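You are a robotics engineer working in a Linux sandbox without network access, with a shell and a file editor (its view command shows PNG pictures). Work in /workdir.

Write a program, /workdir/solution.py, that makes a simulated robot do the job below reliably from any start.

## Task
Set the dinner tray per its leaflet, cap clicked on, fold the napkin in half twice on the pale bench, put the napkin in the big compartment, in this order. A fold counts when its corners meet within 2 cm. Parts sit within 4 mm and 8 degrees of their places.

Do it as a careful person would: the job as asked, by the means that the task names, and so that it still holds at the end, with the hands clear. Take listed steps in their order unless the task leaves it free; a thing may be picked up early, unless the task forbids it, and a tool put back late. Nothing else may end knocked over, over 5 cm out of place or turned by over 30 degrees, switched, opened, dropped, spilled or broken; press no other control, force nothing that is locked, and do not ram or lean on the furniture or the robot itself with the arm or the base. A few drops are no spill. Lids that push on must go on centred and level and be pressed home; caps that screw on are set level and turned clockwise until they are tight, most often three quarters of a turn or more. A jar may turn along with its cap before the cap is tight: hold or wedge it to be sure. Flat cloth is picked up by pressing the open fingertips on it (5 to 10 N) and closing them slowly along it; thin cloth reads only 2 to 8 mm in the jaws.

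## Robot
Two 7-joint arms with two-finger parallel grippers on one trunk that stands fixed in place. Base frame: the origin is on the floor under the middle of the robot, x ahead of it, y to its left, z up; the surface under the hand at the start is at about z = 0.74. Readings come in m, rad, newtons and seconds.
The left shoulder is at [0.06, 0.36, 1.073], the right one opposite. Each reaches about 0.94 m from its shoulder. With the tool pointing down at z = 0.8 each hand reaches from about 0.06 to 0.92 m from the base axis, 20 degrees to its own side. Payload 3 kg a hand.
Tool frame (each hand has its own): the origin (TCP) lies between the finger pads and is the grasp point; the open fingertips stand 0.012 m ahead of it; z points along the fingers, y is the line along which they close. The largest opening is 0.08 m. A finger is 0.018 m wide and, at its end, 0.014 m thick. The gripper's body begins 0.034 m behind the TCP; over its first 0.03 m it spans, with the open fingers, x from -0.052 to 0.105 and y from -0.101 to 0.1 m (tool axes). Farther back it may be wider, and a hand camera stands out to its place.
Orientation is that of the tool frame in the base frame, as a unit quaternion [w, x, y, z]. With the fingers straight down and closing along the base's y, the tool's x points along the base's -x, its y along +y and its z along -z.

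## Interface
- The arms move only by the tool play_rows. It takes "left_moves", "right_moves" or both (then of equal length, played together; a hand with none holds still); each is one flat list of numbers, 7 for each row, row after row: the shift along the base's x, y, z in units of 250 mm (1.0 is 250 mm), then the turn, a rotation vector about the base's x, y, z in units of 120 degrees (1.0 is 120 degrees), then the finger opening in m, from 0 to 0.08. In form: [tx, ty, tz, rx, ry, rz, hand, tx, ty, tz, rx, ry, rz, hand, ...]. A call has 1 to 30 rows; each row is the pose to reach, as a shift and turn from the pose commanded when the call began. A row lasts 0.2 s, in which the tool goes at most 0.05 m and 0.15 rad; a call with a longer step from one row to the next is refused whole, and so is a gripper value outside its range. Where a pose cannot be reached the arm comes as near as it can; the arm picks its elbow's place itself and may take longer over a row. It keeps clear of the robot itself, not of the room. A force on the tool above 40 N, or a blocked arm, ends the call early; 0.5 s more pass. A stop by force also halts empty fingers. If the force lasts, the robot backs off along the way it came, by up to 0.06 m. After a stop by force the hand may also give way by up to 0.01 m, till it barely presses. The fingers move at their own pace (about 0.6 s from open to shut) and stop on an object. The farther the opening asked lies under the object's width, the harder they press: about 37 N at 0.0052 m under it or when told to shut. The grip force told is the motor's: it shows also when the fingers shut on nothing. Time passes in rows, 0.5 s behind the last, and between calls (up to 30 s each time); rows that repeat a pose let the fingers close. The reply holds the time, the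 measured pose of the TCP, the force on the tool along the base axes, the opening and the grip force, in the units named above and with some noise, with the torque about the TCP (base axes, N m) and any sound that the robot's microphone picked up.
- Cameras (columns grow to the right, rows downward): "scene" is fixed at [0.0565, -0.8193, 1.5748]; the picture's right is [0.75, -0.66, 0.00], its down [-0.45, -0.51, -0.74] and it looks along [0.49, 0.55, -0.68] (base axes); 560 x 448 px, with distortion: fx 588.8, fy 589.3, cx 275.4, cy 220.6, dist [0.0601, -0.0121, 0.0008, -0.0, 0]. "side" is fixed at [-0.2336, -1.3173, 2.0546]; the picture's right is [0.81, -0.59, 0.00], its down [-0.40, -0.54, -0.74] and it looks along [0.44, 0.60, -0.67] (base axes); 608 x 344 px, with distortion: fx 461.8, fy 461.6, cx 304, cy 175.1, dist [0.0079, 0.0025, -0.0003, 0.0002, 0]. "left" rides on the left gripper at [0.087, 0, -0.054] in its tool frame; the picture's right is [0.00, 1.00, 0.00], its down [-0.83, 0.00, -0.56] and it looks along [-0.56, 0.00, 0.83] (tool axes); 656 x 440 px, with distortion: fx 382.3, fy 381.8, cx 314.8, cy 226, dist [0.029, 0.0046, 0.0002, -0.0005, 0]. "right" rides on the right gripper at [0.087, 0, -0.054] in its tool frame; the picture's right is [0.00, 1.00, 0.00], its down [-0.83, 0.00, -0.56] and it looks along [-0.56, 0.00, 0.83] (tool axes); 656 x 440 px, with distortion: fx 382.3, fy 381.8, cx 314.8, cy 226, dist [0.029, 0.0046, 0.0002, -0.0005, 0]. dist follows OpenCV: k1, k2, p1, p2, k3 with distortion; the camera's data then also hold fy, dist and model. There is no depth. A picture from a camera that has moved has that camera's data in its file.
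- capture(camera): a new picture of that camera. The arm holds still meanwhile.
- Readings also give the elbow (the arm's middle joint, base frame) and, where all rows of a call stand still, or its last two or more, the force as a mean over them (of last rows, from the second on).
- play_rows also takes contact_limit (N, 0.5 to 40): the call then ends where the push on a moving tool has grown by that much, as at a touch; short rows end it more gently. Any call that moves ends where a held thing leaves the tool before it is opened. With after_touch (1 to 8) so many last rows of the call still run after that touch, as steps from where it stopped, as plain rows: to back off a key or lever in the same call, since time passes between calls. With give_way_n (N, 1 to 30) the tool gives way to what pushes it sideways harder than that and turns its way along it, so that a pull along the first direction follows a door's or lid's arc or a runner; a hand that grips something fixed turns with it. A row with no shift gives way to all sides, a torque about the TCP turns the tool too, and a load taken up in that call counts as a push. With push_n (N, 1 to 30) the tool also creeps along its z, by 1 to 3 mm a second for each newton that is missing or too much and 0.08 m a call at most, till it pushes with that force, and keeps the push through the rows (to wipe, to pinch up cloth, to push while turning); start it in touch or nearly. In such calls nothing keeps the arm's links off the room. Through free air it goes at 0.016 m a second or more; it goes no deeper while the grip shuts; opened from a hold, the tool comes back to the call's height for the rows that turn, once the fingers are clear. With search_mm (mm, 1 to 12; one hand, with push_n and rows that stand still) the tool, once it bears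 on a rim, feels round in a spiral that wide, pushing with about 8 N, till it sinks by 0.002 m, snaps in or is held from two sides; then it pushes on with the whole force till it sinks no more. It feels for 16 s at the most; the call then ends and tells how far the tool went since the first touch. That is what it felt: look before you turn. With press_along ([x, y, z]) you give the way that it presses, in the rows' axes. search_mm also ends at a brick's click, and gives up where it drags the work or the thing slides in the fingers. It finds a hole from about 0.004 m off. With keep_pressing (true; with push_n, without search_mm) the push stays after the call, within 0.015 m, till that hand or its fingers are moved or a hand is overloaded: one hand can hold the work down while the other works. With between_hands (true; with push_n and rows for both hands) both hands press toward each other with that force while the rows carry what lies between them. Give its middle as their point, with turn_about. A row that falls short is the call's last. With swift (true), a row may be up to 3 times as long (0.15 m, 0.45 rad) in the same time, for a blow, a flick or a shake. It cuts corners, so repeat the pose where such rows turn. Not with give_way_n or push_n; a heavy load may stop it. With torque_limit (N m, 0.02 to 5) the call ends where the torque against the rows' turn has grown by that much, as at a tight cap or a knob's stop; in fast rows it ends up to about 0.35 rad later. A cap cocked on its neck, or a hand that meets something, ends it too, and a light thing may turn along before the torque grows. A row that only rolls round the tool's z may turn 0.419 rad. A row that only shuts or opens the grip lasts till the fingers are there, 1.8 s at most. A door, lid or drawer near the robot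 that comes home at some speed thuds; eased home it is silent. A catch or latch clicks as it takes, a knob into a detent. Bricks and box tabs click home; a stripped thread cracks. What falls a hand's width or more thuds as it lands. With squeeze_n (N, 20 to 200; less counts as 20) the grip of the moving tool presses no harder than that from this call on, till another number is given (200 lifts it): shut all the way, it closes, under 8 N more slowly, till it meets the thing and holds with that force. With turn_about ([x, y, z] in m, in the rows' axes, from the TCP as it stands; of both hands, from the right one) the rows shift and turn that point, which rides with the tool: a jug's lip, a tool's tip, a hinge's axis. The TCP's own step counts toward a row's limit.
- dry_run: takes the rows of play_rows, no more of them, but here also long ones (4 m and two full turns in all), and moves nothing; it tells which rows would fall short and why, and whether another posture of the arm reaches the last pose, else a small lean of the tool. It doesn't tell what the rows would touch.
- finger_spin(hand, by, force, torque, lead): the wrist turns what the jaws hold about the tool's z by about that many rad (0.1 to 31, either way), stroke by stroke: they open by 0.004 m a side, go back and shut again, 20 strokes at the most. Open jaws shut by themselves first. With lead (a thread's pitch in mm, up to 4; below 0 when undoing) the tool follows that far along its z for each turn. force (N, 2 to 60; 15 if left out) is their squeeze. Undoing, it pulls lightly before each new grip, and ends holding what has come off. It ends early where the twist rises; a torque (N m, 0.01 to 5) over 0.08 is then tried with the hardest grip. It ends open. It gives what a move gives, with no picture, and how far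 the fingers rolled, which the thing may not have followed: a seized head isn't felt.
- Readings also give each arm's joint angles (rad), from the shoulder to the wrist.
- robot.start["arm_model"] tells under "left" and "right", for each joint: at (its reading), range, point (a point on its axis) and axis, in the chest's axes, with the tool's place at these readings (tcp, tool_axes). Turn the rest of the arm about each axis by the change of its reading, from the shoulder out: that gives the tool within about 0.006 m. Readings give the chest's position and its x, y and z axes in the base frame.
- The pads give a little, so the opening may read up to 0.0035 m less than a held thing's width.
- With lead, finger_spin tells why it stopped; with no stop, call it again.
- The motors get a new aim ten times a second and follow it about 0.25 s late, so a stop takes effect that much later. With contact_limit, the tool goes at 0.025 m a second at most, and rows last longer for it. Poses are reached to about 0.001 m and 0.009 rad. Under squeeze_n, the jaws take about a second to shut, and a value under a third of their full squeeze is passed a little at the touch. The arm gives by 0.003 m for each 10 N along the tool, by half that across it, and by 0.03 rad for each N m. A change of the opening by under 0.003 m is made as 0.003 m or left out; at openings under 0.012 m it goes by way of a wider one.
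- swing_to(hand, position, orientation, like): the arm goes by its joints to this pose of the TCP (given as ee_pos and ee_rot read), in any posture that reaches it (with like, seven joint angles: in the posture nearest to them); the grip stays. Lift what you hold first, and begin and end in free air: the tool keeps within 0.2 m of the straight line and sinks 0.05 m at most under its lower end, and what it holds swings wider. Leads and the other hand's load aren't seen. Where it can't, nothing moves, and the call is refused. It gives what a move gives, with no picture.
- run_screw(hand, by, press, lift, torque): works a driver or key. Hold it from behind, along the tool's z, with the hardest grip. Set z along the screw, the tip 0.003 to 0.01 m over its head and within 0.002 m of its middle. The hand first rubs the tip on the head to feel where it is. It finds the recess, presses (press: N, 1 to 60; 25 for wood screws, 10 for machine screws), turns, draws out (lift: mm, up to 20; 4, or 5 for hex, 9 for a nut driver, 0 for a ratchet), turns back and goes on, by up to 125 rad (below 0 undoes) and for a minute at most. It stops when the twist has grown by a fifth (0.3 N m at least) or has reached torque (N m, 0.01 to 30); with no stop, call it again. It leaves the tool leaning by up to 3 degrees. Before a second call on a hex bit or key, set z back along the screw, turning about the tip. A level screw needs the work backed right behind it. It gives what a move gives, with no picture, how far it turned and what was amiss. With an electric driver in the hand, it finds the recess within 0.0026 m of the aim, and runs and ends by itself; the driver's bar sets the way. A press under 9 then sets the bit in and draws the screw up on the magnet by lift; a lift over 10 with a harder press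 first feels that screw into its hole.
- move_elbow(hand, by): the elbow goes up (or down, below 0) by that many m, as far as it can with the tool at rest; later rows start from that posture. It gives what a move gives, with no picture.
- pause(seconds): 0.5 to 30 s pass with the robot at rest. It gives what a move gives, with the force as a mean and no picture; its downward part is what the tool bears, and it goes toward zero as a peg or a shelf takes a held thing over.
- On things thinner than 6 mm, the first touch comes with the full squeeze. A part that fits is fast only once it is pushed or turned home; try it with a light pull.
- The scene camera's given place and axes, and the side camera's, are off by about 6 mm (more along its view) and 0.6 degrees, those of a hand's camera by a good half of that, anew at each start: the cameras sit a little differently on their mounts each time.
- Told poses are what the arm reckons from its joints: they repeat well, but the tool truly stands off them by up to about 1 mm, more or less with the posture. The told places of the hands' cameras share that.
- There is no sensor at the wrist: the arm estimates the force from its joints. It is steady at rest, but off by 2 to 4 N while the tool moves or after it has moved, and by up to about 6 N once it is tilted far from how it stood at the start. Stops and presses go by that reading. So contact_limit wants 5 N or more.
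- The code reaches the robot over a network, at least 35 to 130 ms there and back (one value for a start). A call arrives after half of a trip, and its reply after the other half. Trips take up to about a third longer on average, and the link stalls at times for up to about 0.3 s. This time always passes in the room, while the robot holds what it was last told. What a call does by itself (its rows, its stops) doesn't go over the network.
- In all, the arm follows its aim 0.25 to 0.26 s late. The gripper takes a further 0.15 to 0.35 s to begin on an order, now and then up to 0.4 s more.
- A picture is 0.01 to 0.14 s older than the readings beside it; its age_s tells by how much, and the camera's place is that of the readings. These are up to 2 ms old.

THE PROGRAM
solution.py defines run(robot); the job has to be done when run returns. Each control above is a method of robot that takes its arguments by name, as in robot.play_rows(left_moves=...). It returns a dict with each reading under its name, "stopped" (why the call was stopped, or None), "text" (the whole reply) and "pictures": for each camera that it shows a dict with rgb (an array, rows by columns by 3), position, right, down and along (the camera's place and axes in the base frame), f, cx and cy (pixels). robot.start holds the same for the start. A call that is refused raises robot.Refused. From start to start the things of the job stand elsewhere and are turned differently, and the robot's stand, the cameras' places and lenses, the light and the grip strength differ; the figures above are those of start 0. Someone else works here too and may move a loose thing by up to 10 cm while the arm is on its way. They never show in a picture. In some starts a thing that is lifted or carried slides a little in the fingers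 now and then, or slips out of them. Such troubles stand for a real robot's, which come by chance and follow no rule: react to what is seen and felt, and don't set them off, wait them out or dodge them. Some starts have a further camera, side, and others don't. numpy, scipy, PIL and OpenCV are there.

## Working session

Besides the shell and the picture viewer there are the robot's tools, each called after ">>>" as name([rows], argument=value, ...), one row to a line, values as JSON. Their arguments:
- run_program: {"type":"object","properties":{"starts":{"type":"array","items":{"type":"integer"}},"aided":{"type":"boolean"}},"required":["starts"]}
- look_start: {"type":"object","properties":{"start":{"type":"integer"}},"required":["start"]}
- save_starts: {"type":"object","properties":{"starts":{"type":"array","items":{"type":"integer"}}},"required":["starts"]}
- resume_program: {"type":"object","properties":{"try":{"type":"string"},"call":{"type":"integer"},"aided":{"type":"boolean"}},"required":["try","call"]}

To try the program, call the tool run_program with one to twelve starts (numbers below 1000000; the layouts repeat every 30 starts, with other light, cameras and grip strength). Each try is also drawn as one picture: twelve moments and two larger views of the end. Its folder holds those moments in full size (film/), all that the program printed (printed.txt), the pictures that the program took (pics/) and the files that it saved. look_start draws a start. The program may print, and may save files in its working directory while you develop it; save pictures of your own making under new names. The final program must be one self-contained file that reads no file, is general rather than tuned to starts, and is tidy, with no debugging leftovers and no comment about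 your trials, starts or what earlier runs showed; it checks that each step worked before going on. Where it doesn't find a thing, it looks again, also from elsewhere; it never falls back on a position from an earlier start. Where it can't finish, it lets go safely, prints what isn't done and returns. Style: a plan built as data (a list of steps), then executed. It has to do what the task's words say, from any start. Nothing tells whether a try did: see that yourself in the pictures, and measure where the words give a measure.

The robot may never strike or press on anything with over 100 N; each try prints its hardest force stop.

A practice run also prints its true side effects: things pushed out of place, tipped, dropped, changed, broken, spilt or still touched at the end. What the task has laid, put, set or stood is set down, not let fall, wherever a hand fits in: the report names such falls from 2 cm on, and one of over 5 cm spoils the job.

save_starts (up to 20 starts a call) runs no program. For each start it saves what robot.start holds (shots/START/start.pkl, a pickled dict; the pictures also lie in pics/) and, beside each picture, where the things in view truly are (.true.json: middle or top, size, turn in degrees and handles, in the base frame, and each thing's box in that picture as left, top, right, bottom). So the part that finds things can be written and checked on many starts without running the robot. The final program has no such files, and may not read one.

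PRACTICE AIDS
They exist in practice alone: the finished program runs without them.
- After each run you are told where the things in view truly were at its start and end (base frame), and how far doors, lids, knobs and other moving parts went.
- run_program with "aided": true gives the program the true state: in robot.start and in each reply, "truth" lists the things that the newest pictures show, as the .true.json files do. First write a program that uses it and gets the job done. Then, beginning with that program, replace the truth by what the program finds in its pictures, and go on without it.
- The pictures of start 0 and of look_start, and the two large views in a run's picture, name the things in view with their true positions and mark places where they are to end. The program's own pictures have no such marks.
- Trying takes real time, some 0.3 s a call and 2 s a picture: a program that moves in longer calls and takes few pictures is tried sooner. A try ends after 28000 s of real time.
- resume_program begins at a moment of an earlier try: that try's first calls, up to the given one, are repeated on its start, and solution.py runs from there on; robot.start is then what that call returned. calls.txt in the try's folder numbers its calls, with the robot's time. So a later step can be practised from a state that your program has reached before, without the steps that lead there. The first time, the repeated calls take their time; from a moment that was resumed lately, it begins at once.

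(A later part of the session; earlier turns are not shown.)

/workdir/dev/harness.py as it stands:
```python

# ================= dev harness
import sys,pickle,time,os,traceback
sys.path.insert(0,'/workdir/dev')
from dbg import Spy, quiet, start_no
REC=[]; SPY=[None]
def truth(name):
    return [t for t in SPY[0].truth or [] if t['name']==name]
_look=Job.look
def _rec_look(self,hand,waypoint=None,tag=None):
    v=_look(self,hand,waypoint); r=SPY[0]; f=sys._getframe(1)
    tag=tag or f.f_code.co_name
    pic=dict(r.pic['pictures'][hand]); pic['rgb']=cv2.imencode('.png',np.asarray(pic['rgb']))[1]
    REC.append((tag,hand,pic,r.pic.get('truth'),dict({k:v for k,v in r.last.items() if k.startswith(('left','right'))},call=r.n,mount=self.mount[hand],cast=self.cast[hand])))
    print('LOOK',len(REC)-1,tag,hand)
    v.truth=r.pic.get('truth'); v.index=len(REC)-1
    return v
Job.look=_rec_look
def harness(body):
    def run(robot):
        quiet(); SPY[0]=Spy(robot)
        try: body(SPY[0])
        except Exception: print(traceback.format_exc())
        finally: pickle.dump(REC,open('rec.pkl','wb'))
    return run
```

View /workdir/view/out.png

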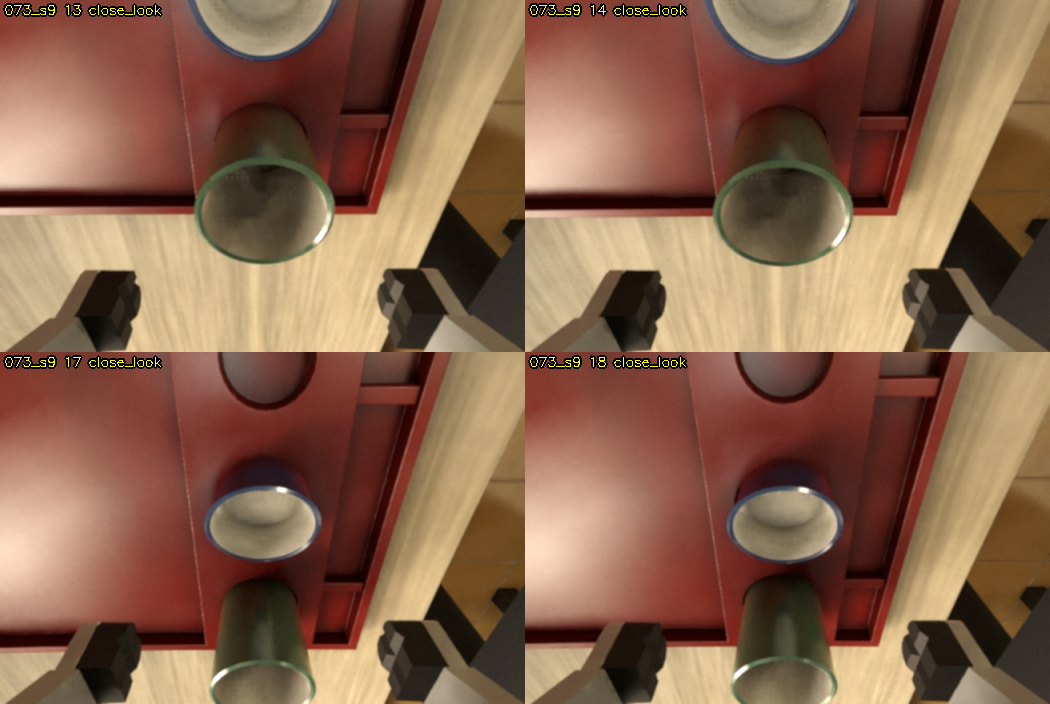

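```bash
cd /workdir; wc -l src/*.py dev/*.py; cat tools/build.sh; cat src/a_base.py src/b_arms.py
```

```text
    89 src/a_base.py
   134 src/b_arms.py
   197 src/c_view.py
    89 src/d_things.py
   136 src/e_parts.py
   138 src/f_job.py
   300 src/g_tray.py
    37 src/z_plan.py
   155 dev/base.py
    68 dev/ce.py
    60 dev/cf.py
    43 dev/cl.py
   407 dev/cw.py
    63 dev/dbg.py
    25 dev/harness.py
    16 dev/kin.py
    89 dev/pipe.py
    80 dev/t1.py
    18 dev/t2.py
  2144 total
#!/bin/bash
# build.sh [dev harness file]: concatenates src into solution.py
cd /workdir; cat src/[a-z]_*.py > solution.py
[ -n "$1" ] && cat dev/harness.py "$@" >> solution.py
python3 -m pyflakes solution.py 2>/dev/null; python3 -c "import ast;ast.parse(open('solution.py').read())"
"""Sets the dinner tray, folds the napkin twice and lays it in the big compartment."""
import copy
import functools
import math
from collections import Counter, namedtuple

import cv2
import numpy as np
from scipy import ndimage
from scipy.optimize import least_squares
from scipy.spatial.transform import Rotation

HANDS = ("left", "right")
UP = np.array([0.0, 0.0, 1.0])
BENCH = 0.74                # height of the bench top
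TIP = 0.012                 # the fingertips stand this far ahead of the TCP
WIDE = 0.08                 # the largest opening
ROW_TIME = 0.2
CAMERA = np.array([0.087, 0.0, -0.054])     # a hand's camera and its line of sight, in tool axes
SIGHT = np.array([-0.5626, 0.0, 0.8267])
FINGERS_DOWN = Rotation.from_quat([0.0, 1.0, 0.0, 0.0])


class Failed(Exception):
    """Something that could not be done."""


# ---------------------------------------------------------------- geometry (m and degrees)

def norm(v):
    return np.linalg.norm(v, axis=-1)


def unit(v):
    v = np.asarray(v, float)
    return v / np.maximum(norm(v), 1e-12)[..., None]


def heading(angle):
    return np.stack([np.cos(np.radians(angle)), np.sin(np.radians(angle))], -1)


def bearing(v):
    return math.degrees(math.atan2(v[1], v[0]))


def left_of(v):
    v = np.asarray(v, float)
    return np.stack([-v[..., 1], v[..., 0]], -1)


def wrap(angle, period=360.0):
    return (angle + period / 2) % period - period / 2


def at(xy, z):
    xy = np.asarray(xy, float)[..., :2]
    return np.concatenate([xy, np.broadcast_to(z, xy.shape[:-1])[..., None]], -1)


def placed(local, pose):
    """Plane points given in the frame of a pose (x, y, yaw), in the base frame."""
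    local, ahead = np.asarray(local, float), heading(pose[2])
    return np.asarray(pose[:2]) + local[..., :1] * ahead + local[..., 1:2] * left_of(ahead)


def seen_from(points, pose):
    """The inverse of placed."""
    offset, ahead = np.asarray(points, float)[..., :2] - pose[:2], heading(pose[2])
    return np.stack([offset @ ahead, offset @ left_of(ahead)], -1)


def down(yaw=0.0, pitch=0.0):
    """Fingers down. At yaw 0 the camera is on the robot's side; pitch leans the fingertips toward it."""
    return Rotation.from_euler("yz", [pitch, yaw], degrees=True) * FINGERS_DOWN


def tips_at(point, rotation, opening=None):
    """The waypoint that brings the fingertips to a point."""
    return np.asarray(point, float) - rotation.apply([0, 0, TIP]), rotation, opening


def looking_at(xy, height, yaw=0.0, pitch=34.0, opening=WIDE):
    """The waypoint from which a hand's camera, this high over the bench, has a spot in its middle."""
    rotation = down(yaw, pitch)
    sight = rotation.apply(SIGHT)
    return at(xy, BENCH) + sight * height / sight[2] - rotation.apply(CAMERA), rotation, opening


# ---------------------------------------------------------------- arms

SHOULDER = {"left": np.array([0.06, 0.36]), "right": np.array([0.06, -0.36])}
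WRIST_MIDDLE = {"left": -45.0, "right": 45.0}   # the middle of the yaw's range, from the arm's bearing
WRIST_SWING = 150.0
SAFE_HEIGHT = 0.89                              # the TCP passes over all that lies on the bench


def free_yaw(hand, xy, yaw):
    """The yaw as the wrist counts it at this spot, and how far it lies from the end of its range."""
    middle = bearing(xy[:2] - SHOULDER[hand]) + WRIST_MIDDLE[hand]
    return middle + wrap(yaw - middle), WRIST_SWING - abs(wrap(yaw - middle))


class Arms:
    """Moves the hands through waypoints (position, rotation, opening); None keeps the last value."""

    def __init__(self, robot):
        self.robot = robot
        self.state = robot.start
        self.snaps = 0          # how often the microphone has heard something click home
        self.grip = {hand: min(WIDE, robot.start[hand + "_opening"]) for hand in HANDS}

    def pos(self, hand):
        return np.array(self.state[hand + "_ee_pos"], float)

    def rot(self, hand):
        w, x, y, z = self.state[hand + "_ee_rot"]
        return Rotation.from_quat([x, y, z, w])

    def tips(self, hand):
        return self.pos(hand) + self.rot(hand).apply([0, 0, TIP])

    def yaw(self, hand):
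        return free_yaw(hand, self.pos(hand), bearing(self.rot(hand).apply([0, 1, 0])) - 90)[0]

    def opening(self, hand):
        return self.state[hand + "_opening"]

    def holds(self, hand):
        return self.opening(hand) > self.grip[hand] + 0.001 and self.state[hand + "_grasp_force"] > 1

    def call(self, name, **arguments):
        reply = getattr(self.robot, name)(**arguments)
        if "left_ee_pos" in reply:
            self.state = reply
        self.snaps += "snap" in reply["text"].partition("heard")[2]
        return reply

    def _rows(self, paths, speed, turn_speed):
        """Cuts the legs between waypoints into rows, the same number for both hands."""
        last = {hand: (self.pos(hand), self.rot(hand), self.grip[hand]) for hand in paths}
        rows = {hand: [] for hand in paths}
        for leg in zip(*paths.values()):
            goals, count = {}, 1
            for hand, waypoint in zip(paths, leg):
                given = tuple(waypoint) + (None,) * (3 - len(waypoint))
                p, r, g = (old if new is None else new for old, new in zip(last[hand], given))
                goals[hand] = (np.asarray(p, float), r, g)
                count = max(count, math.ceil(norm(p - last[hand][0]) / (speed * ROW_TIME)),
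                            math.ceil((r * last[hand][1].inv()).magnitude() / (turn_speed * ROW_TIME)))
            for hand, (p, r, g) in goals.items():
                p0, r0, _ = last[hand]
                turn = (r * r0.inv()).as_rotvec()
                rows[hand] += [(p0 + (p - p0) * k / count, Rotation.from_rotvec(turn * k / count) * r0, g)
                               for k in range(1, count + 1)]
            last = goals
        return rows

    def _moves(self, rows):
        moves = {}
        for hand, own in rows.items():
            p0, r0 = self.pos(hand), self.rot(hand)
            moves[hand + "_moves"] = [float(v) for p, r, g in own for v in (
                *((p - p0) / 0.25), *((r * r0.inv()).as_rotvec() / math.radians(120)), np.clip(g, 0, WIDE))]
        return moves

    def follow(self, paths, speed=0.2, turn_speed=0.7, **options):
        """Plays {hand: waypoints}; gives why it was stopped, or None."""
        rows = self._rows(paths, speed, turn_speed)
        total = len(next(iter(rows.values())))
        size = math.ceil(total / math.ceil(total / 30))
        for first in range(0, total, size):
            part = {hand: own[first:first + size] for hand, own in rows.items()}
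            reply = self.call("play_rows", **self._moves(part), **options)
            self.grip.update({hand: own[-1][2] for hand, own in part.items()})
            if reply["stopped"]:
                return reply["stopped"]
            for hand, own in part.items():
                p, r, _ = own[-1]
                if "push_n" not in options and (norm(self.pos(hand) - p) > 0.015
                                                or (self.rot(hand) * r.inv()).magnitude() > 0.08):
                    return f"the {hand} arm fell short"
        return None

    def move(self, hand, *waypoints, **options):
        return self.follow({hand: list(waypoints)}, **options)

    def go(self, *poses, **options):
        """Plays a list of {hand: waypoint}, which has to run through."""
        stopped = self.follow({hand: [pose[hand] for pose in poses] for hand in poses[0]}, **options)
        if stopped:
            raise Failed(stopped)

    def rise(self, hand, by, opening=None):
        return self.move(hand, (self.pos(hand) + by * UP, None, opening), speed=0.12)

    def straighten(self, hand, slack=0.7):
        """Brings the elbow back over the line from shoulder to hand, if it has wandered off."""
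        joints = self.state[hand + "_joint angles"]
        toward = math.radians(bearing(self.pos(hand)[:2] - SHOULDER[hand]))
        if max(abs(joints[2]), abs(joints[4])) > slack:
            self.go({hand: (at(self.pos(hand), max(self.pos(hand)[2], SAFE_HEIGHT + 0.06)),)})
            roll = toward - math.radians(self.yaw(hand))
            side = 1 if hand == "right" else -1
            self.call("swing_to", hand=hand, position=self.state[hand + "_ee_pos"],
                      orientation=self.state[hand + "_ee_rot"],
                      like=[side * toward, joints[1], 0.0, joints[3], 0.0, joints[5], side * roll])

    def travel(self, **goals):
        """Takes empty hands up, over and down to their waypoints, turning each wrist the way it can."""
        legs = [{}, {}, {}, {}]
        for hand, (position, rotation, opening) in goals.items():
            self.straighten(hand)
            here = self.pos(hand)
            first, last = (at(p, max(p[2], SAFE_HEIGHT)) for p in (here, position))
            turn = free_yaw(hand, position, bearing(rotation.apply([0, 1, 0])) - 90)[0] - self.yaw(hand)
            halfway = Rotation.from_euler("z", -turn / 2, degrees=True) * rotation
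            for leg, waypoint in zip(legs, [(first,), ((first + last) / 2, halfway, opening), (last, rotation),
                                            (position,)]):
                leg[hand] = waypoint
        self.go(*legs, speed=0.24)
```

```bash
cd /workdir; cat src/c_view.py src/d_things.py
```

```text
# ---------------------------------------------------------------- pictures

BENCH_TINT = np.array([0.12, -0.23])        # log(R/G) and log(B/G) of the pale bench in neutral light
FINGER_ROW = 350                            # the fingers show from this row down


def ramp(value, low, high):
    return np.clip((value - low) / (high - low), 0, 1)


class View:
    """A hand camera's picture. mount corrects the camera's place and axes, cast its colours."""

    def __init__(self, picture, mount=np.zeros(6), cast=np.zeros(2), opening=0.0):
        self.finger_gap = 1700 * opening
        self.told = (np.array(picture["position"], float),
                     Rotation.from_matrix(np.array([picture["right"], picture["down"], picture["along"]]).T))
        self.f = np.array([picture["f"], picture.get("fy", picture["f"])], float)
        self.centre = np.array([picture["cx"], picture["cy"]], float)
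        self.dist = np.array(picture.get("dist", np.zeros(5)), float)
        self.rgb = np.asarray(picture["rgb"])
        smooth = cv2.GaussianBlur(self.rgb.astype(np.float32), (0, 0), 0.8)
        self.tone = np.sqrt(smooth / 255)
        level = np.log(smooth + 6)
        self.red = level[..., 0] - level[..., 1] - np.float32(cast[0])
        self.blue = level[..., 2] - level[..., 1] - np.float32(cast[1])
        self.light = level[..., 1] - np.percentile(level[::4, ::4, 1], 90).astype(np.float32)
        self._mount(mount)

    def _mount(self, mount):
        position, rotation = self.told
        self.origin = position + rotation.apply(mount[:3])
        self.axes = (rotation * Rotation.from_rotvec(mount[3:])).as_matrix()

    def remounted(self, mount):
        other = copy.copy(self)
        other._mount(mount)
        return other

    def colour_cast(self):
        """How far the bench's tint in this picture lies from its tint in neutral light."""
        tints = np.stack([self.red, self.blue], -1)[self.light > -0.35] - BENCH_TINT
        cast = np.zeros(2)
        for reach in (0.16, 0.08, 0.05):
            near = tints[norm(tints - cast) < reach]
            cast = np.median(near, 0) if len(near) > 2000 else cast
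        return cast

    def project(self, points):
        q = (np.asarray(points, float) - self.origin) @ self.axes
        depth = np.maximum(q[..., 2], 1e-3)
        x, y = np.clip(q[..., 0] / depth, -1.6, 1.6), np.clip(q[..., 1] / depth, -1.6, 1.6)
        k1, k2, p1, p2, k3 = self.dist
        r2 = x * x + y * y
        radial = 1 + r2 * (k1 + r2 * (k2 + r2 * k3))
        u = x * radial + 2 * p1 * x * y + p2 * (r2 + 2 * x * x)
        v = y * radial + p1 * (r2 + 2 * y * y) + 2 * p2 * x * y
        return np.stack([u, v], -1) * self.f + self.centre

    def on_plane(self, pixels, z):
        """Where the rays through these pixels meet the height z."""
        matrix = np.array([[self.f[0], 0, self.centre[0]], [0, self.f[1], self.centre[1]], [0, 0, 1]])
        flat = cv2.undistortPoints(np.asarray(pixels, float).reshape(-1, 1, 2), matrix, self.dist).reshape(-1, 2)
        rays = np.column_stack([flat, np.ones(len(flat))]) @ self.axes.T
        return (self.origin + rays * ((z - self.origin[2]) / np.minimum(rays[:, 2], -0.05))[:, None])[:, :2]

    def shows(self, pixels, margin=3):
        u, v = pixels[..., 0], pixels[..., 1]
        last_row = np.where(np.abs(u - self.centre[0]) < self.finger_gap - margin, len(self.rgb) - 1, FINGER_ROW)
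        return (u > margin) & (u < self.rgb.shape[1] - 1 - margin) & (v > margin) & (v < last_row - margin)

    @staticmethod
    def sample(image, pixels):
        count = pixels.size // 2
        rows = np.resize(pixels.astype(np.float32), (count // 1000 + 1, 1000, 2))
        values = cv2.remap(np.asarray(image, np.float32), rows, None, cv2.INTER_LINEAR, borderMode=cv2.BORDER_REPLICATE)
        return values.reshape(rows.size // 2, -1)[:count].reshape(pixels.shape[:-1] + image.shape[2:])

    def from_above(self, image, grid, z):
        """An image's values on a grid of bench points at the height z, 0 where they are out of the picture."""
        pixels = self.project(at(grid, z))
        return self.sample(image, pixels) * self.shows(pixels)

    def grain(self):
        """The structure tensor: how strongly the picture changes along u and v."""
        du, dv = (cv2.Sobel(self.tone, cv2.CV_32F, *order) / 8 for order in ((1, 0), (0, 1)))
        tensor = np.dstack([np.sum(a * b, -1) for a, b in ((du, du), (du, dv), (dv, dv))])
        return cv2.GaussianBlur(tensor, (0, 0), 1.1)

    def traced(self, points, tangents):
        """How well edges run along all strokes of each outline (outline, stroke, point, xyz), from 0 to 1."""
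        pixels = self.project(points)
        u, v = np.moveaxis(unit(self.project(points + 1e-4 * tangents) - pixels), -1, 0)
        uu, uv, vv = np.moveaxis(self.sample(self.grain, pixels), -1, 0)
        along = np.abs(uu * u * u + 2 * uv * u * v + vv * v * v)
        clear = ramp(np.sqrt(np.abs(uu + vv - along)) - 1.3 * np.sqrt(along), 0.001, 0.012)
        drawn = u * u + v * v > 0.5
        shown = drawn & self.shows(pixels)
        counts = shown.sum(-1)
        strokes = np.log(0.1 + 0.9 * np.sum(clear * shown, -1) / np.maximum(counts, 1))
        whole = np.exp(np.sum(strokes * counts, -1) / np.maximum(counts.sum(-1), 1))
        return whole * np.minimum(1, counts.sum(-1) / (0.75 * drawn.sum((-1, -2))))

    def edges(self, points, tangents, reach, image):
        """Looks across a model's outline for edges, up to reach pixels off.

        Gives the edges' pixels, their normals, and their contrast (0 where out of the picture)."""
        pixels = self.project(points)
        normals = left_of(unit(self.project(points + 1e-4 * tangents) - pixels))
        steps = np.arange(-reach - 1.5, reach + 1.6, 0.5)
        lines = self.sample(image, pixels[:, None] + steps[:, None] * normals[:, None])
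        slopes = norm((lines[:, 4:] - lines[:, :-4]).reshape(len(pixels), len(steps) - 4, -1))
        before, middle, after = slopes[:, :-2], slopes[:, 1:-1], slopes[:, 2:]
        steps = steps[3:-3]
        peaks = middle * (middle >= before) * (middle > after)
        best = np.argmax(peaks * np.exp(-0.5 * (steps / reach) ** 2), 1)
        a, b, c, contrast = (v[np.arange(len(best)), best] for v in (before, middle, after, peaks))
        offsets = steps[best] + np.clip(0.25 * (a - c) / np.minimum(a - 2 * b + c, -1e-9), -0.25, 0.25)
        return pixels + offsets[:, None] * normals, normals, contrast * self.shows(pixels)


def settle(misses, start, spread, guess, weights, scale):
    """Robust least squares from a guess on; spread tells how far each parameter may lie from start."""
    x = (guess - start) / spread
    for _ in range(6):
        here = misses(start + x * spread)
        slopes = np.stack([misses(start + (x + step) * spread) - here for step in 0.01 * np.eye(len(x))], 1) / 0.01
        weighted = slopes.T * weights / (1 + (here / scale) ** 2)
        x = x - np.linalg.solve(weighted @ slopes + np.eye(len(x)), weighted @ here + x)
    return start + x * spread


def fit_outline(model, start, spread, reaches, guide=None, guess=None, faint=0.03):
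    """Moves a model's parameters till its outline lies on the pictures' edges.

    model(parameters) lists (view, points, tangents). The wide searches go by the map guide(view), if given.
    Gives the parameters and the share of the outline in view that has an edge under it."""
    start = np.asarray(start, float)
    best = start if guess is None else guess
    for reach in reaches:
        found = [view.edges(points, tangents, reach, guide(view) if guide and reach > 3 else view.tone)
                 for view, points, tangents in model(best)]
        pixels, normals, contrast = (np.concatenate(column) for column in zip(*found))
        weights = ramp(contrast, faint / 2, faint * 2)

        def misses(parameters):
            drawn = np.concatenate([view.project(points) for view, points, _ in model(parameters)])
            return np.sum((drawn - pixels) * normals, -1)

        best = settle(misses, start, np.asarray(spread, float), best, weights / 4, max(0.7, reach / 5))
    drawn = norm(normals) > 0.5
    shown = np.concatenate([view.shows(view.project(points)) for view, points, _ in model(best)]) & drawn
    return best, np.sum((np.abs(misses(best)) < 1.2) * weights) / max(np.sum(shown), np.sum(drawn) / 2)


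def outline_of(corners, z, step=0.004, inset=0.008):
    """Points and tangents along the sides of a level polygon."""
    points, tangents = [], []
    for a, b in zip(corners, np.roll(corners, -1, 0)):
        points.append(np.linspace(a + inset * unit(b - a), b - inset * unit(b - a), round(norm(b - a) / step)))
        tangents.append(np.tile(unit(b - a), (len(points[-1]), 1)))
    return at(np.concatenate(points), z), at(np.concatenate(tangents), 0)


def rectangle(length, width):
    return np.array([[-1, -1], [1, -1], [1, 1], [-1, 1]]) * [length / 2, width / 2]


def circle(radius, z, count=40):
    """Points and tangents round a level circle."""
    outward = heading(np.arange(count) * 360 / count)
    return at(radius * outward, z), at(left_of(outward), 0)


def joined(*outlines):
    return tuple(np.concatenate(column) for column in zip(*outlines))


def moved(outline, pose):
    """A level outline, shifted and turned to a pose."""
    points, tangents = outline
    return at(placed(points, pose), points[:, 2]), at(placed(tangents, (0, 0, pose[2])), tangents[:, 2])


def grid_round(xy, reach, step):
    ticks = np.arange(-reach, reach + step / 2, step)
    return np.asarray(xy[:2]) + np.stack(np.meshgrid(ticks, ticks, indexing="ij"), -1)


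def patches(mask, least):
    """The mask's connected patches of at least so many cells, largest first."""
    labels, _ = ndimage.label(mask)
    sizes = np.bincount(labels.ravel())[1:]
    return [labels == index + 1 for index in np.argsort(-sizes) if sizes[index] >= least]


# ---------------------------------------------------------------- the bench, the leaflet and the trays

LEAFLET_WIDTH, LEAFLET_HEIGHT, LEAFLET_RISE = 0.42, 0.265, 1.96     # it leans back: rise per m behind its foot
TRAY_SIZE, TRAY_TOP, TRAY_FLOOR = np.array([0.338, 0.248]), 0.757, 0.745
PREP_SIZE, PREP_TOP, PREP_FLOOR = np.array([0.240, 0.250]), 0.756, 0.744
CUP_WELL, DISH_WELL, FLASK_WELL = (-0.093, 0.075), (-0.093, 0.0), (-0.093, -0.075)     # in the tray's frame
COMPARTMENT, COMPARTMENT_SIZE = (0.055, 0.0), (0.215, 0.235)
SLOT, SLOT_SIZE, SLOT_RIBS = (-0.1485, 0.0), (0.028, 0.235), 0.7535

# Each tray's relief as middle, size, height, and whether it is raised (1) or sunk (-1).
TRAY_RELIEF = (((0, 0), TRAY_SIZE, TRAY_TOP, 1), (COMPARTMENT, COMPARTMENT_SIZE, TRAY_FLOOR, -1),
               (SLOT, SLOT_SIZE, SLOT_RIBS, -1))
PREP_RELIEF = (((0, 0), PREP_SIZE, PREP_TOP, 1), ((0, 0), PREP_SIZE - 0.012, PREP_FLOOR, -1),
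               ((-0.077, 0.06), (0.054, 0.008), PREP_TOP, 1), ((-0.077, -0.06), (0.054, 0.008), PREP_TOP, 1))

TRAY_RIM = outline_of(rectangle(*TRAY_SIZE), TRAY_TOP)
TRAY_LINES = joined(TRAY_RIM, outline_of(rectangle(*COMPARTMENT_SIZE) + COMPARTMENT, TRAY_TOP),
                    outline_of(rectangle(*SLOT_SIZE) + SLOT, TRAY_TOP),
                    *(moved(circle(radius, TRAY_TOP), (*well, 0))
                      for well, radius in ((CUP_WELL, 0.027), (DISH_WELL, 0.027), (FLASK_WELL, 0.021))))
PREP_RIM = outline_of(rectangle(*PREP_SIZE), PREP_TOP - 0.003, inset=0.016)


def bench_colour(view):
    return ramp(-norm(np.dstack([view.red, view.blue]) - BENCH_TINT), -0.11, -0.06) * ramp(view.light, -0.9, -0.6)


def tray_colour(view):
    return ramp(view.red + view.blue, -0.05, 0.2)


def prep_colour(view):
    return ramp(view.blue - view.red, -0.30, -0.14) * (view.light > -2.2)


def find_bench_edge(view, y):
    """The x of the bench's front edge near this y; None if it isn't in the picture."""
    xs = np.arange(0.15, 0.5, 0.001)
    grid = np.stack(np.meshgrid(xs, y + np.linspace(-0.06, 0.06, 25), indexing="ij"), -1)
    shown = view.shows(view.project(at(grid, BENCH))).all(1)
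    pale = view.from_above(ramp(view.light, -1.2, -0.3), grid, BENCH).mean(1)
    step = (pale[8:] - pale[:-8]) * shown[8:] * shown[:-8]
    return xs[np.argmax(ndimage.uniform_filter1d(step, 7)) + 4] if step.max() > 0.35 else None


def find_leaflet(view):
    """The left end of the leaflet's foot and the way it faces, as a pose; None if it isn't in the picture."""
    offsets = np.stack(np.meshgrid(np.arange(-0.1, 0.2, 0.002), np.arange(-0.2, 0.4, 0.004), indexing="ij"), -1)
    pale, red, best = bench_colour(view), ramp(view.red, 0.3, 0.5), (15, None)
    for yaw in range(-24, 25):
        grid = placed(offsets, (0.7, -0.25, yaw))
        bare = view.from_above(pale, grid, BENCH)
        covered = view.from_above(1 - pale, grid, BENCH)
        white = view.from_above((1 - pale) * (1 - red), grid, BENCH)
        step = bare[:-12] * bare[6:-6] * white[9:-3] * covered[12:]
        row = np.argmax(step.sum(1))
        if step[row].sum() > best[0]:
            run = patches(ndimage.binary_closing(step[row] > 0.25, np.ones(9)), 1)[0]
            best = step[row].sum(), np.r_[grid[row + 7][run][-1], yaw]
    return best[1]


def find_box(view, colour, size, z, near):
    """The rough pose of the largest patch of this colour that may be a tray, and whether it has its full size."""
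    grid = grid_round(near, 0.36, 0.003)
    mask = ndimage.binary_opening(view.from_above(colour, grid, z) > 0.5, iterations=3)
    for patch in patches(mask, 0.25 * np.prod(size) / 0.003 ** 2):
        centre, _, angle = cv2.minAreaRect(grid[patch].astype(np.float32))
        pose = np.r_[centre, wrap(angle, 90)]
        excess = np.ptp(seen_from(grid[patch], pose), axis=0) - size
        if np.all(excess < 0.03):
            return pose, np.all(excess > -0.016)
    return None, False


def fit_tray(views, pose, mount, unsure):
    """The dinner tray's pose, and the camera's mount if that is unsure (1) rather than known (0)."""
    spread = np.r_[0.01, 0.01, 3, np.r_[[0.004] * 3, [0.007] * 3] * max(unsure, 1e-3)]
    best = start = np.r_[pose, mount]
    for outline, reaches in ((TRAY_RIM, (16, 6) if unsure else (8,)), (TRAY_LINES, (3, 2))):
        best, held = fit_outline(lambda p: [(view.remounted(p[3:]), *moved(outline, p)) for view in views],
                                 start, spread, reaches, tray_colour, guess=best)
    return best[:3], best[3:], held


def fit_prep_tray(view, pose):
    return fit_outline(lambda p: [(view, *moved(PREP_RIM, p))], pose, (0.01, 0.01, 3), (12, 5), prep_colour)[0]
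```

```bash
cd /workdir; cat src/e_parts.py src/f_job.py
```

```text
# ---------------------------------------------------------------- the parts

def green(view):
    return ramp(-view.red, -0.03, 0.08) * ramp(-view.blue, 0.03, 0.12)


def blue(view):
    return ramp(view.blue, -0.06, 0.04)


def scarlet(view):
    return ramp(view.red, 0.55, 1.05)


def cream(view):
    tint = ramp(-view.blue, 0.03, 0.08) * ramp(view.red, -0.04, 0.01) * ramp(-view.red, -0.4, -0.25)
    return tint * ramp(view.light, -1.2, -0.8)


def walnut(view):
    return ramp(view.red, 0.12, 0.2) * ramp(-view.red, -0.55, -0.42) * ramp(-view.light, 0.3, 0.55)


# Every part is a solid of revolution; rings are (radius, height over the foot). cones: pairs of rings that
# span its outline; marks: rings that show from above; paint: points that have its colour; grip: the TCP's
# height over what it stands on; width: what the jaws then read; opening: to come down round it.
Part = namedtuple("Part", "name colour cones marks paint radius height grip width opening")
CUP = Part("tea cup", green, (((0.025, 0.002), (0.028, 0.072)),), ((0.026, 0.072),),
           ((0.027, 0.071),), 0.028, 0.072, 0.055, 0.0546, 0.080)
DISH = Part("dipping dish", blue, (((0.024, 0.001), (0.029, 0.027)),), ((0.0265, 0.027),),
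            ((0.0278, 0.027),), 0.029, 0.027, 0.0265, 0.0557, 0.078)
LID = Part("tea cup lid", green, (((0.0288, 0.009), (0.0288, 0.0105)),), ((0.007, 0.029),),
           ((0.019, 0.012),), 0.029, 0.029, 0.030, 0.0147, 0.040)
FLASK = Part("vinegar flask", cream, (((0.019, 0.001), (0.019, 0.050)), ((0.011, 0.060), (0.011, 0.070))),
             ((0.0077, 0.070),), ((0.014, 0.006), (0.015, 0.025), (0.015, 0.045), (0.009, 0.066)), 0.019, 0.070, 0.043, 0.0378, 0.062)
CAP = Part("flask cap", scarlet, (((0.0145, 0.001), (0.0144, 0.017)),), (),
           ((0.009, 0.010),), 0.015, 0.020, 0.015, 0.0288, 0.052)
STICK = Part("chopstick", walnut, (((0.0042, 0.0), (0.0032, 0.21)),), (),
             tuple((0.0, height) for height in np.linspace(0.004, 0.204, 20)), 0.0035, 0.21, 0.0135, 0.0058, 0.022)
PARTS = (CUP, DISH, LID, FLASK, CAP, STICK)


def tipped(tilt, yaw):
    """Turns a part so that its top leans by tilt toward the bearing yaw."""
    return Rotation.from_euler("yz", [tilt, yaw], degrees=True).as_matrix()


def part_outline(part, middles, turn, eye, count=24):
    """Points and tangents of a part's outline, stroke by stroke, at each middle; hidden points get no tangent."""
    centre = part.height / 2 * UP
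    eyes = (eye - middles) @ turn + centre
    over, strokes = eyes[:, 2:], []
    outward, round_it = circle(1.0, 0.0, count)
    share = np.linspace(0.1, 0.9, count)[:, None]
    rings = [(ring, over > ring[1]) for ring in part.marks]
    for cone in part.cones:
        (low_radius, low), (high_radius, high) = cone
        girth = low_radius + (high_radius - low_radius) * (over - low) / (high - low)
        facing = eyes @ outward.T > girth
        rings += [(cone[0], facing | (over < low)), (cone[1], facing | (over > high))]
        slant = girth / np.maximum(norm(eyes[:, :2]), 1e-6)[:, None]
        for sign in (-1, 1):
            angle = np.degrees(np.arctan2(eyes[:, 1:2], eyes[:, :1]) + sign * np.arccos(np.clip(slant, -1, 1)))
            first, last = (at(radius * heading(angle), height) for radius, height in cone)
            showing = (np.abs(slant) < 0.9) & (np.arange(count) % math.ceil(0.04 / (high - low)) == 0)
            strokes.append((first + share * (last - first), unit(last - first) * showing[..., None]))
    strokes += [(radius * outward + height * UP, round_it * showing[..., None]) for (radius, height), showing in rings]
    points, tangents = (np.stack(np.broadcast_arrays(*column), 1) for column in zip(*strokes))
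    return (points - centre) @ turn.T + middles[:, None, None], tangents @ turn.T


def likeness(view, part, colour, middles, turn):
    """How well the picture shows the part at each of these middles, from 0 to 1."""
    paint = np.concatenate([circle(*ring, 20 // len(part.paint))[0] for ring in part.paint])
    pixels = view.project(middles[:, None] + (paint - part.height / 2 * UP) @ turn.T)
    shown = view.shows(pixels)
    score = np.sum(view.sample(colour, pixels) * shown, 1) / np.maximum(np.sum(shown, 1), 15)
    likely = score > max(0.25, (0.75 if part in (FLASK, STICK) else 0.5) * score.max(initial=0))
    if likely.any():
        score[likely] = ramp(score[likely], 0, 1 if part in (FLASK, STICK) else 0.6) \
            * view.traced(*part_outline(part, middles[likely], turn, view.origin))
    return score * likely


def slid_to_ends(view, pose):
    """Slides a chopstick along itself till its colour ends at both of its ends."""
    axis, shifts = tipped(*pose[3:])[:, 2], np.arange(-0.03, 0.03, 0.0005)
    along = shifts[:, None, None] + np.outer((-1, 1), STICK.height / 2 + np.array([0.0015, -0.003, -0.022]))
    beyond, end, within = np.moveaxis(view.sample(view.tone, view.project(pose[:3] + along[..., None] * axis)), 2, 0)
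    score = np.tanh(norm(beyond - end) / 0.08) - np.tanh(norm(end - within) / 0.16)
    return np.r_[pose[:3] + shifts[np.argmax(score.sum(1))] * axis, pose[3:]]


def fit_part(view, part, pose, shift=0.003, lift=0.0004, lean=1.0, reaches=(3, 2, 2)):
    """Refines a part's pose (its middle, tilt and yaw), and gives its likeness there."""
    def turned(p):
        return tipped(*pose[3:]) @ Rotation.from_rotvec([p[3], p[4], 0], degrees=True).as_matrix()

    def model(p):
        return [(view, *(column.reshape(-1, 3) for column in part_outline(part, p[None, :3], turned(p), view.origin)))]

    if part is STICK:
        pose = slid_to_ends(view, pose)
    best, _ = fit_outline(model, np.r_[pose[:3], 0, 0], (shift, shift, lift, lean, lean), reaches)
    axis = turned(best)[:, 2]
    score = likeness(view, part, part.colour(view), best[None, :3], turned(best))[0]
    return np.r_[best[:3], math.degrees(math.acos(np.clip(axis[2], -1, 1))), bearing(axis)], score


def apart(part, pose, other):
    """How far two poses of a part lie from each other; along a chopstick it counts for little."""
    if part is STICK:
        return norm(seen_from(pose, other[[0, 1, 4]]) * (0.05, 1))
    return norm(pose[:3] - other[:3])


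def find_part(view, part, middles, tilt):
    """Poses of a part near these middles, upright or tilted any way, with their likeness; the best comes first."""
    colour, rough, fits = part.colour(view), [], []
    pixels = view.project(middles)
    wanted = view.shows(pixels)
    if tilt > 45:
        busy = ndimage.uniform_filter(np.sqrt(view.grain[..., 0] + view.grain[..., 2]).clip(0, 0.02), 61)
        wanted &= (view.sample(colour, pixels) > 0.3) & ((view.sample(busy, pixels) > 0.005) | (part is STICK))
    middles = middles[wanted]
    for yaw in np.arange(0, 180, 1.5) if part is STICK else range(0, 360, 15 if tilt > 45 else 30) if tilt else (0,):
        score = likeness(view, part, colour, middles, tipped(tilt, yaw))
        rough += [(score[k], np.r_[middles[k], tilt, yaw]) for k in np.argsort(-score)[:40]]
    rough.sort(key=lambda entry: -entry[0])
    for score, pose in rough:
        if score > max(0.2, 0.6 * rough[0][0]) and len(fits) < 5 \
                and all(apart(part, pose, other) > 0.006 for other, _ in fits):
            fits.append(fit_part(view, part, pose, *((0.003, 0.003, 6.0) if tilt and part is not STICK else ())))
    return sorted(fits, key=lambda fit: -fit[1])


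# ---------------------------------------------------------------- what is known of the scene

class Job:
    def __init__(self, robot):
        self.arms = Arms(robot)
        self.mount = {hand: np.zeros(6) for hand in HANDS}
        self.cast = {}
        self.done = set()       # the results that have been checked and still hold
        self.edge = None        # x of the bench's front edge
        self.leaflet = self.tray = self.prep = None         # poses (x, y, yaw)
        self.loose = {part: [] for part in PARTS}           # poses (middle, tilt, yaw) of parts yet to be set
        self.offsets = {}       # for each filled seat, how far its part stands off it
        self.lost_at = None     # where the right hand was when a step last failed

    def look(self, hand, waypoint=None):
        if waypoint is not None:
            self.arms.travel(**{hand: waypoint})
        picture = self.arms.call("capture", camera=hand)["pictures"][hand]
        if hand not in self.cast:
            self.cast[hand] = View(picture).colour_cast()
        return View(picture, self.mount[hand], self.cast[hand], self.arms.opening(hand))

    def seat_pose(self, seat):
        """The pose of the part that sits, or is to sit, in a seat."""
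        xy = placed(np.add(seat.spot, self.offsets.get(seat, self.offsets.get(seat.under, 0))), self.tray)
        if seat.part is STICK:
            return np.r_[xy, seat.foot + STICK.radius, 90, self.tray[2] + 90]
        return np.r_[xy, seat.foot + seat.part.height / 2, 0, 0]

    def floor(self, xy, margin=0.0):
        """The height of the bench and the trays at these points, with all that is raised widened by a margin."""
        z = np.full(xy.shape[:-1], BENCH)
        for pose, relief in ((self.prep, PREP_RELIEF), (self.tray, TRAY_RELIEF)):
            local = seen_from(xy, pose)
            for middle, size, height, raised in relief:
                z[np.all(np.abs(local - middle) < np.divide(size, 2) + raised * margin, -1)] = height
        return z

    def heights(self, xy, margin, without=None):
        """The same with the leaflet and the parts, but for the one at the pose given."""
        behind, aside = np.moveaxis(seen_from(xy, self.leaflet), -1, 0)
        facing = np.abs(aside + LEAFLET_WIDTH / 2) < LEAFLET_WIDTH / 2 + margin
        z = np.maximum(self.floor(xy, margin), BENCH + facing * np.minimum((behind + margin) * LEAFLET_RISE, LEAFLET_HEIGHT))
        things = [(part, pose) for part, poses in self.loose.items() for pose in poses if pose is not without]
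        for part, pose in things + [(seat.part, self.seat_pose(seat)) for seat in self.offsets]:
            upright, lying = np.abs(heading(pose[3]))
            along, across = np.abs(np.moveaxis(seen_from(xy, pose[[0, 1, 4]]), -1, 0))
            near = np.hypot(np.maximum(along - lying * part.height / 2, 0), across) < part.radius + margin
            z = np.maximum(z, near * (pose[2] + upright * part.height / 2 + lying * part.radius))
        return z

    def lowest(self, xy, yaw, underside, margin, without=None):
        """The lowest TCP height at which an upright hand, with these points as its underside, touches nothing."""
        return np.max(self.heights(placed(underside, (xy[0], xy[1], yaw)), margin, without) - underside[:, 2])


def hand_underside(opening):
    """Points of the fingers, knuckles, body and camera of an upright hand at yaw 0, from its TCP."""
    boxes = ((-0.010, 0.010, opening / 2 + 0.015, -TIP), (-0.014, 0.014, opening / 2 + 0.024, 0.012),
             (-0.032, 0.032, 0.101, 0.034), (-0.107, 0.0, 0.024, 0.034))
    faces = [np.meshgrid(np.linspace(near, far, math.ceil((far - near) / 0.007) + 1),
                         np.linspace(-half, half, math.ceil(half / 0.0035) + 1), z) for near, far, half, z in boxes]
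    return np.concatenate([np.stack(face, -1).reshape(-1, 3) for face in faces])


def let_go(job):
    """Sets down whatever the hands hold, and takes them up."""
    arms = job.arms
    job.lost_at = arms.pos("right")[:2]
    for hand in HANDS:
        if arms.holds(hand):
            arms.move(hand, (at(arms.pos(hand), BENCH + TIP + 0.004),), speed=0.025, contact_limit=6)
            arms.move(hand, (None, None, min(WIDE, arms.opening(hand) + 0.012)))
    for hand in HANDS:
        if arms.pos(hand)[2] < SAFE_HEIGHT - 0.01:
            outward = unit(arms.pos(hand)[:2] - SHOULDER[hand])
            arms.rise(hand, 0.04)
            arms.move(hand, (at(arms.pos(hand)[:2] + 0.01 * outward, SAFE_HEIGHT),))


# ---------------------------------------------------------------- the first look round

AHEAD_OF_RIGHT = ((0.56, -0.50), (0.60, -0.25), (0.60, -0.68), (0.52, 0.0))
PARKED = {"left": (np.array([0.45, 0.45, 1.08]), down(0), WIDE), "right": (np.array([0.45, -0.55, 1.05]), down(0), WIDE)}


def look_down_on(job, xy, height=0.30, pitch=15.0, turn=0.0):
    """A picture of a spot by the right hand's camera, from as near as that hand gets."""
    away = np.asarray(xy[:2]) - SHOULDER["right"]
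    spot = SHOULDER["right"] + unit(away) * np.clip(norm(away), 0.38, 0.66)
    return job.look("right", looking_at(spot, height, np.clip(bearing(away) - 15, 0, 30) + turn, pitch))


def search_tray(job, spots, colour, size, height, pitch):
    """Looks at spot after spot till a tray shows whole; gives its rough pose and the picture."""
    for spot in spots:
        for _ in range(2):
            view = look_down_on(job, spot, height, pitch)
            pose, whole = find_box(view, colour(view), size, TRAY_TOP, spot)
            if whole:
                return pose, view
            if pose is None:
                break
            spot = pose[:2] + np.clip(2 * (pose[:2] - spot), -0.04, 0.04)
    raise Failed("a tray is nowhere to be seen")


def find_dinner_tray(job):
    rough, view = search_tray(job, AHEAD_OF_RIGHT, tray_colour, TRAY_SIZE, 0.45, 34)
    job.tray = fit_tray([view], rough, job.mount["right"], 0)[0]
    return view


def survey(job):
    """Finds the trays, the bench's edge and the leaflet, and how the right camera sits on its mount."""
    job.arms.travel(left=PARKED["left"])
    views = [find_dinner_tray(job)]
    for yaw, z in ((-60, 0.94), (30, 0.94), (120, 0.94), (120, 0.86), (30, 0.86), (-60, 0.86)):
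        job.arms.go({"right": (at(placed((-0.03, 0), job.tray), z), down(yaw))})
        views.append(job.look("right"))
    tray, mount, traced = fit_tray(views, job.tray, np.zeros(6), 1)
    if traced < 0.55:
        raise Failed("the dinner tray did not keep still")
    job.tray, job.mount["right"] = tray, mount
    job.leaflet = job.edge = None
    for y in (-0.2, -0.3, -0.1):
        if job.leaflet is None:
            job.leaflet = find_leaflet(job.look("right", looking_at((0.72, y), 0.40, 0, 8)))
        if job.edge is None:
            job.edge = find_bench_edge(job.look("right", looking_at((0.44, y), 0.30, 0, 34)), y)
    if job.leaflet is None or job.edge is None:
        raise Failed("the leaflet or the bench's edge is not to be seen")
    rough, view = search_tray(job, ((0.47, 0.08), (0.50, -0.12), (0.58, 0.1)), prep_colour, PREP_SIZE, 0.36, 15)
    job.prep = fit_prep_tray(view, rough)
    note_parts(job, view)
    job.done.add(SURVEYED)
```

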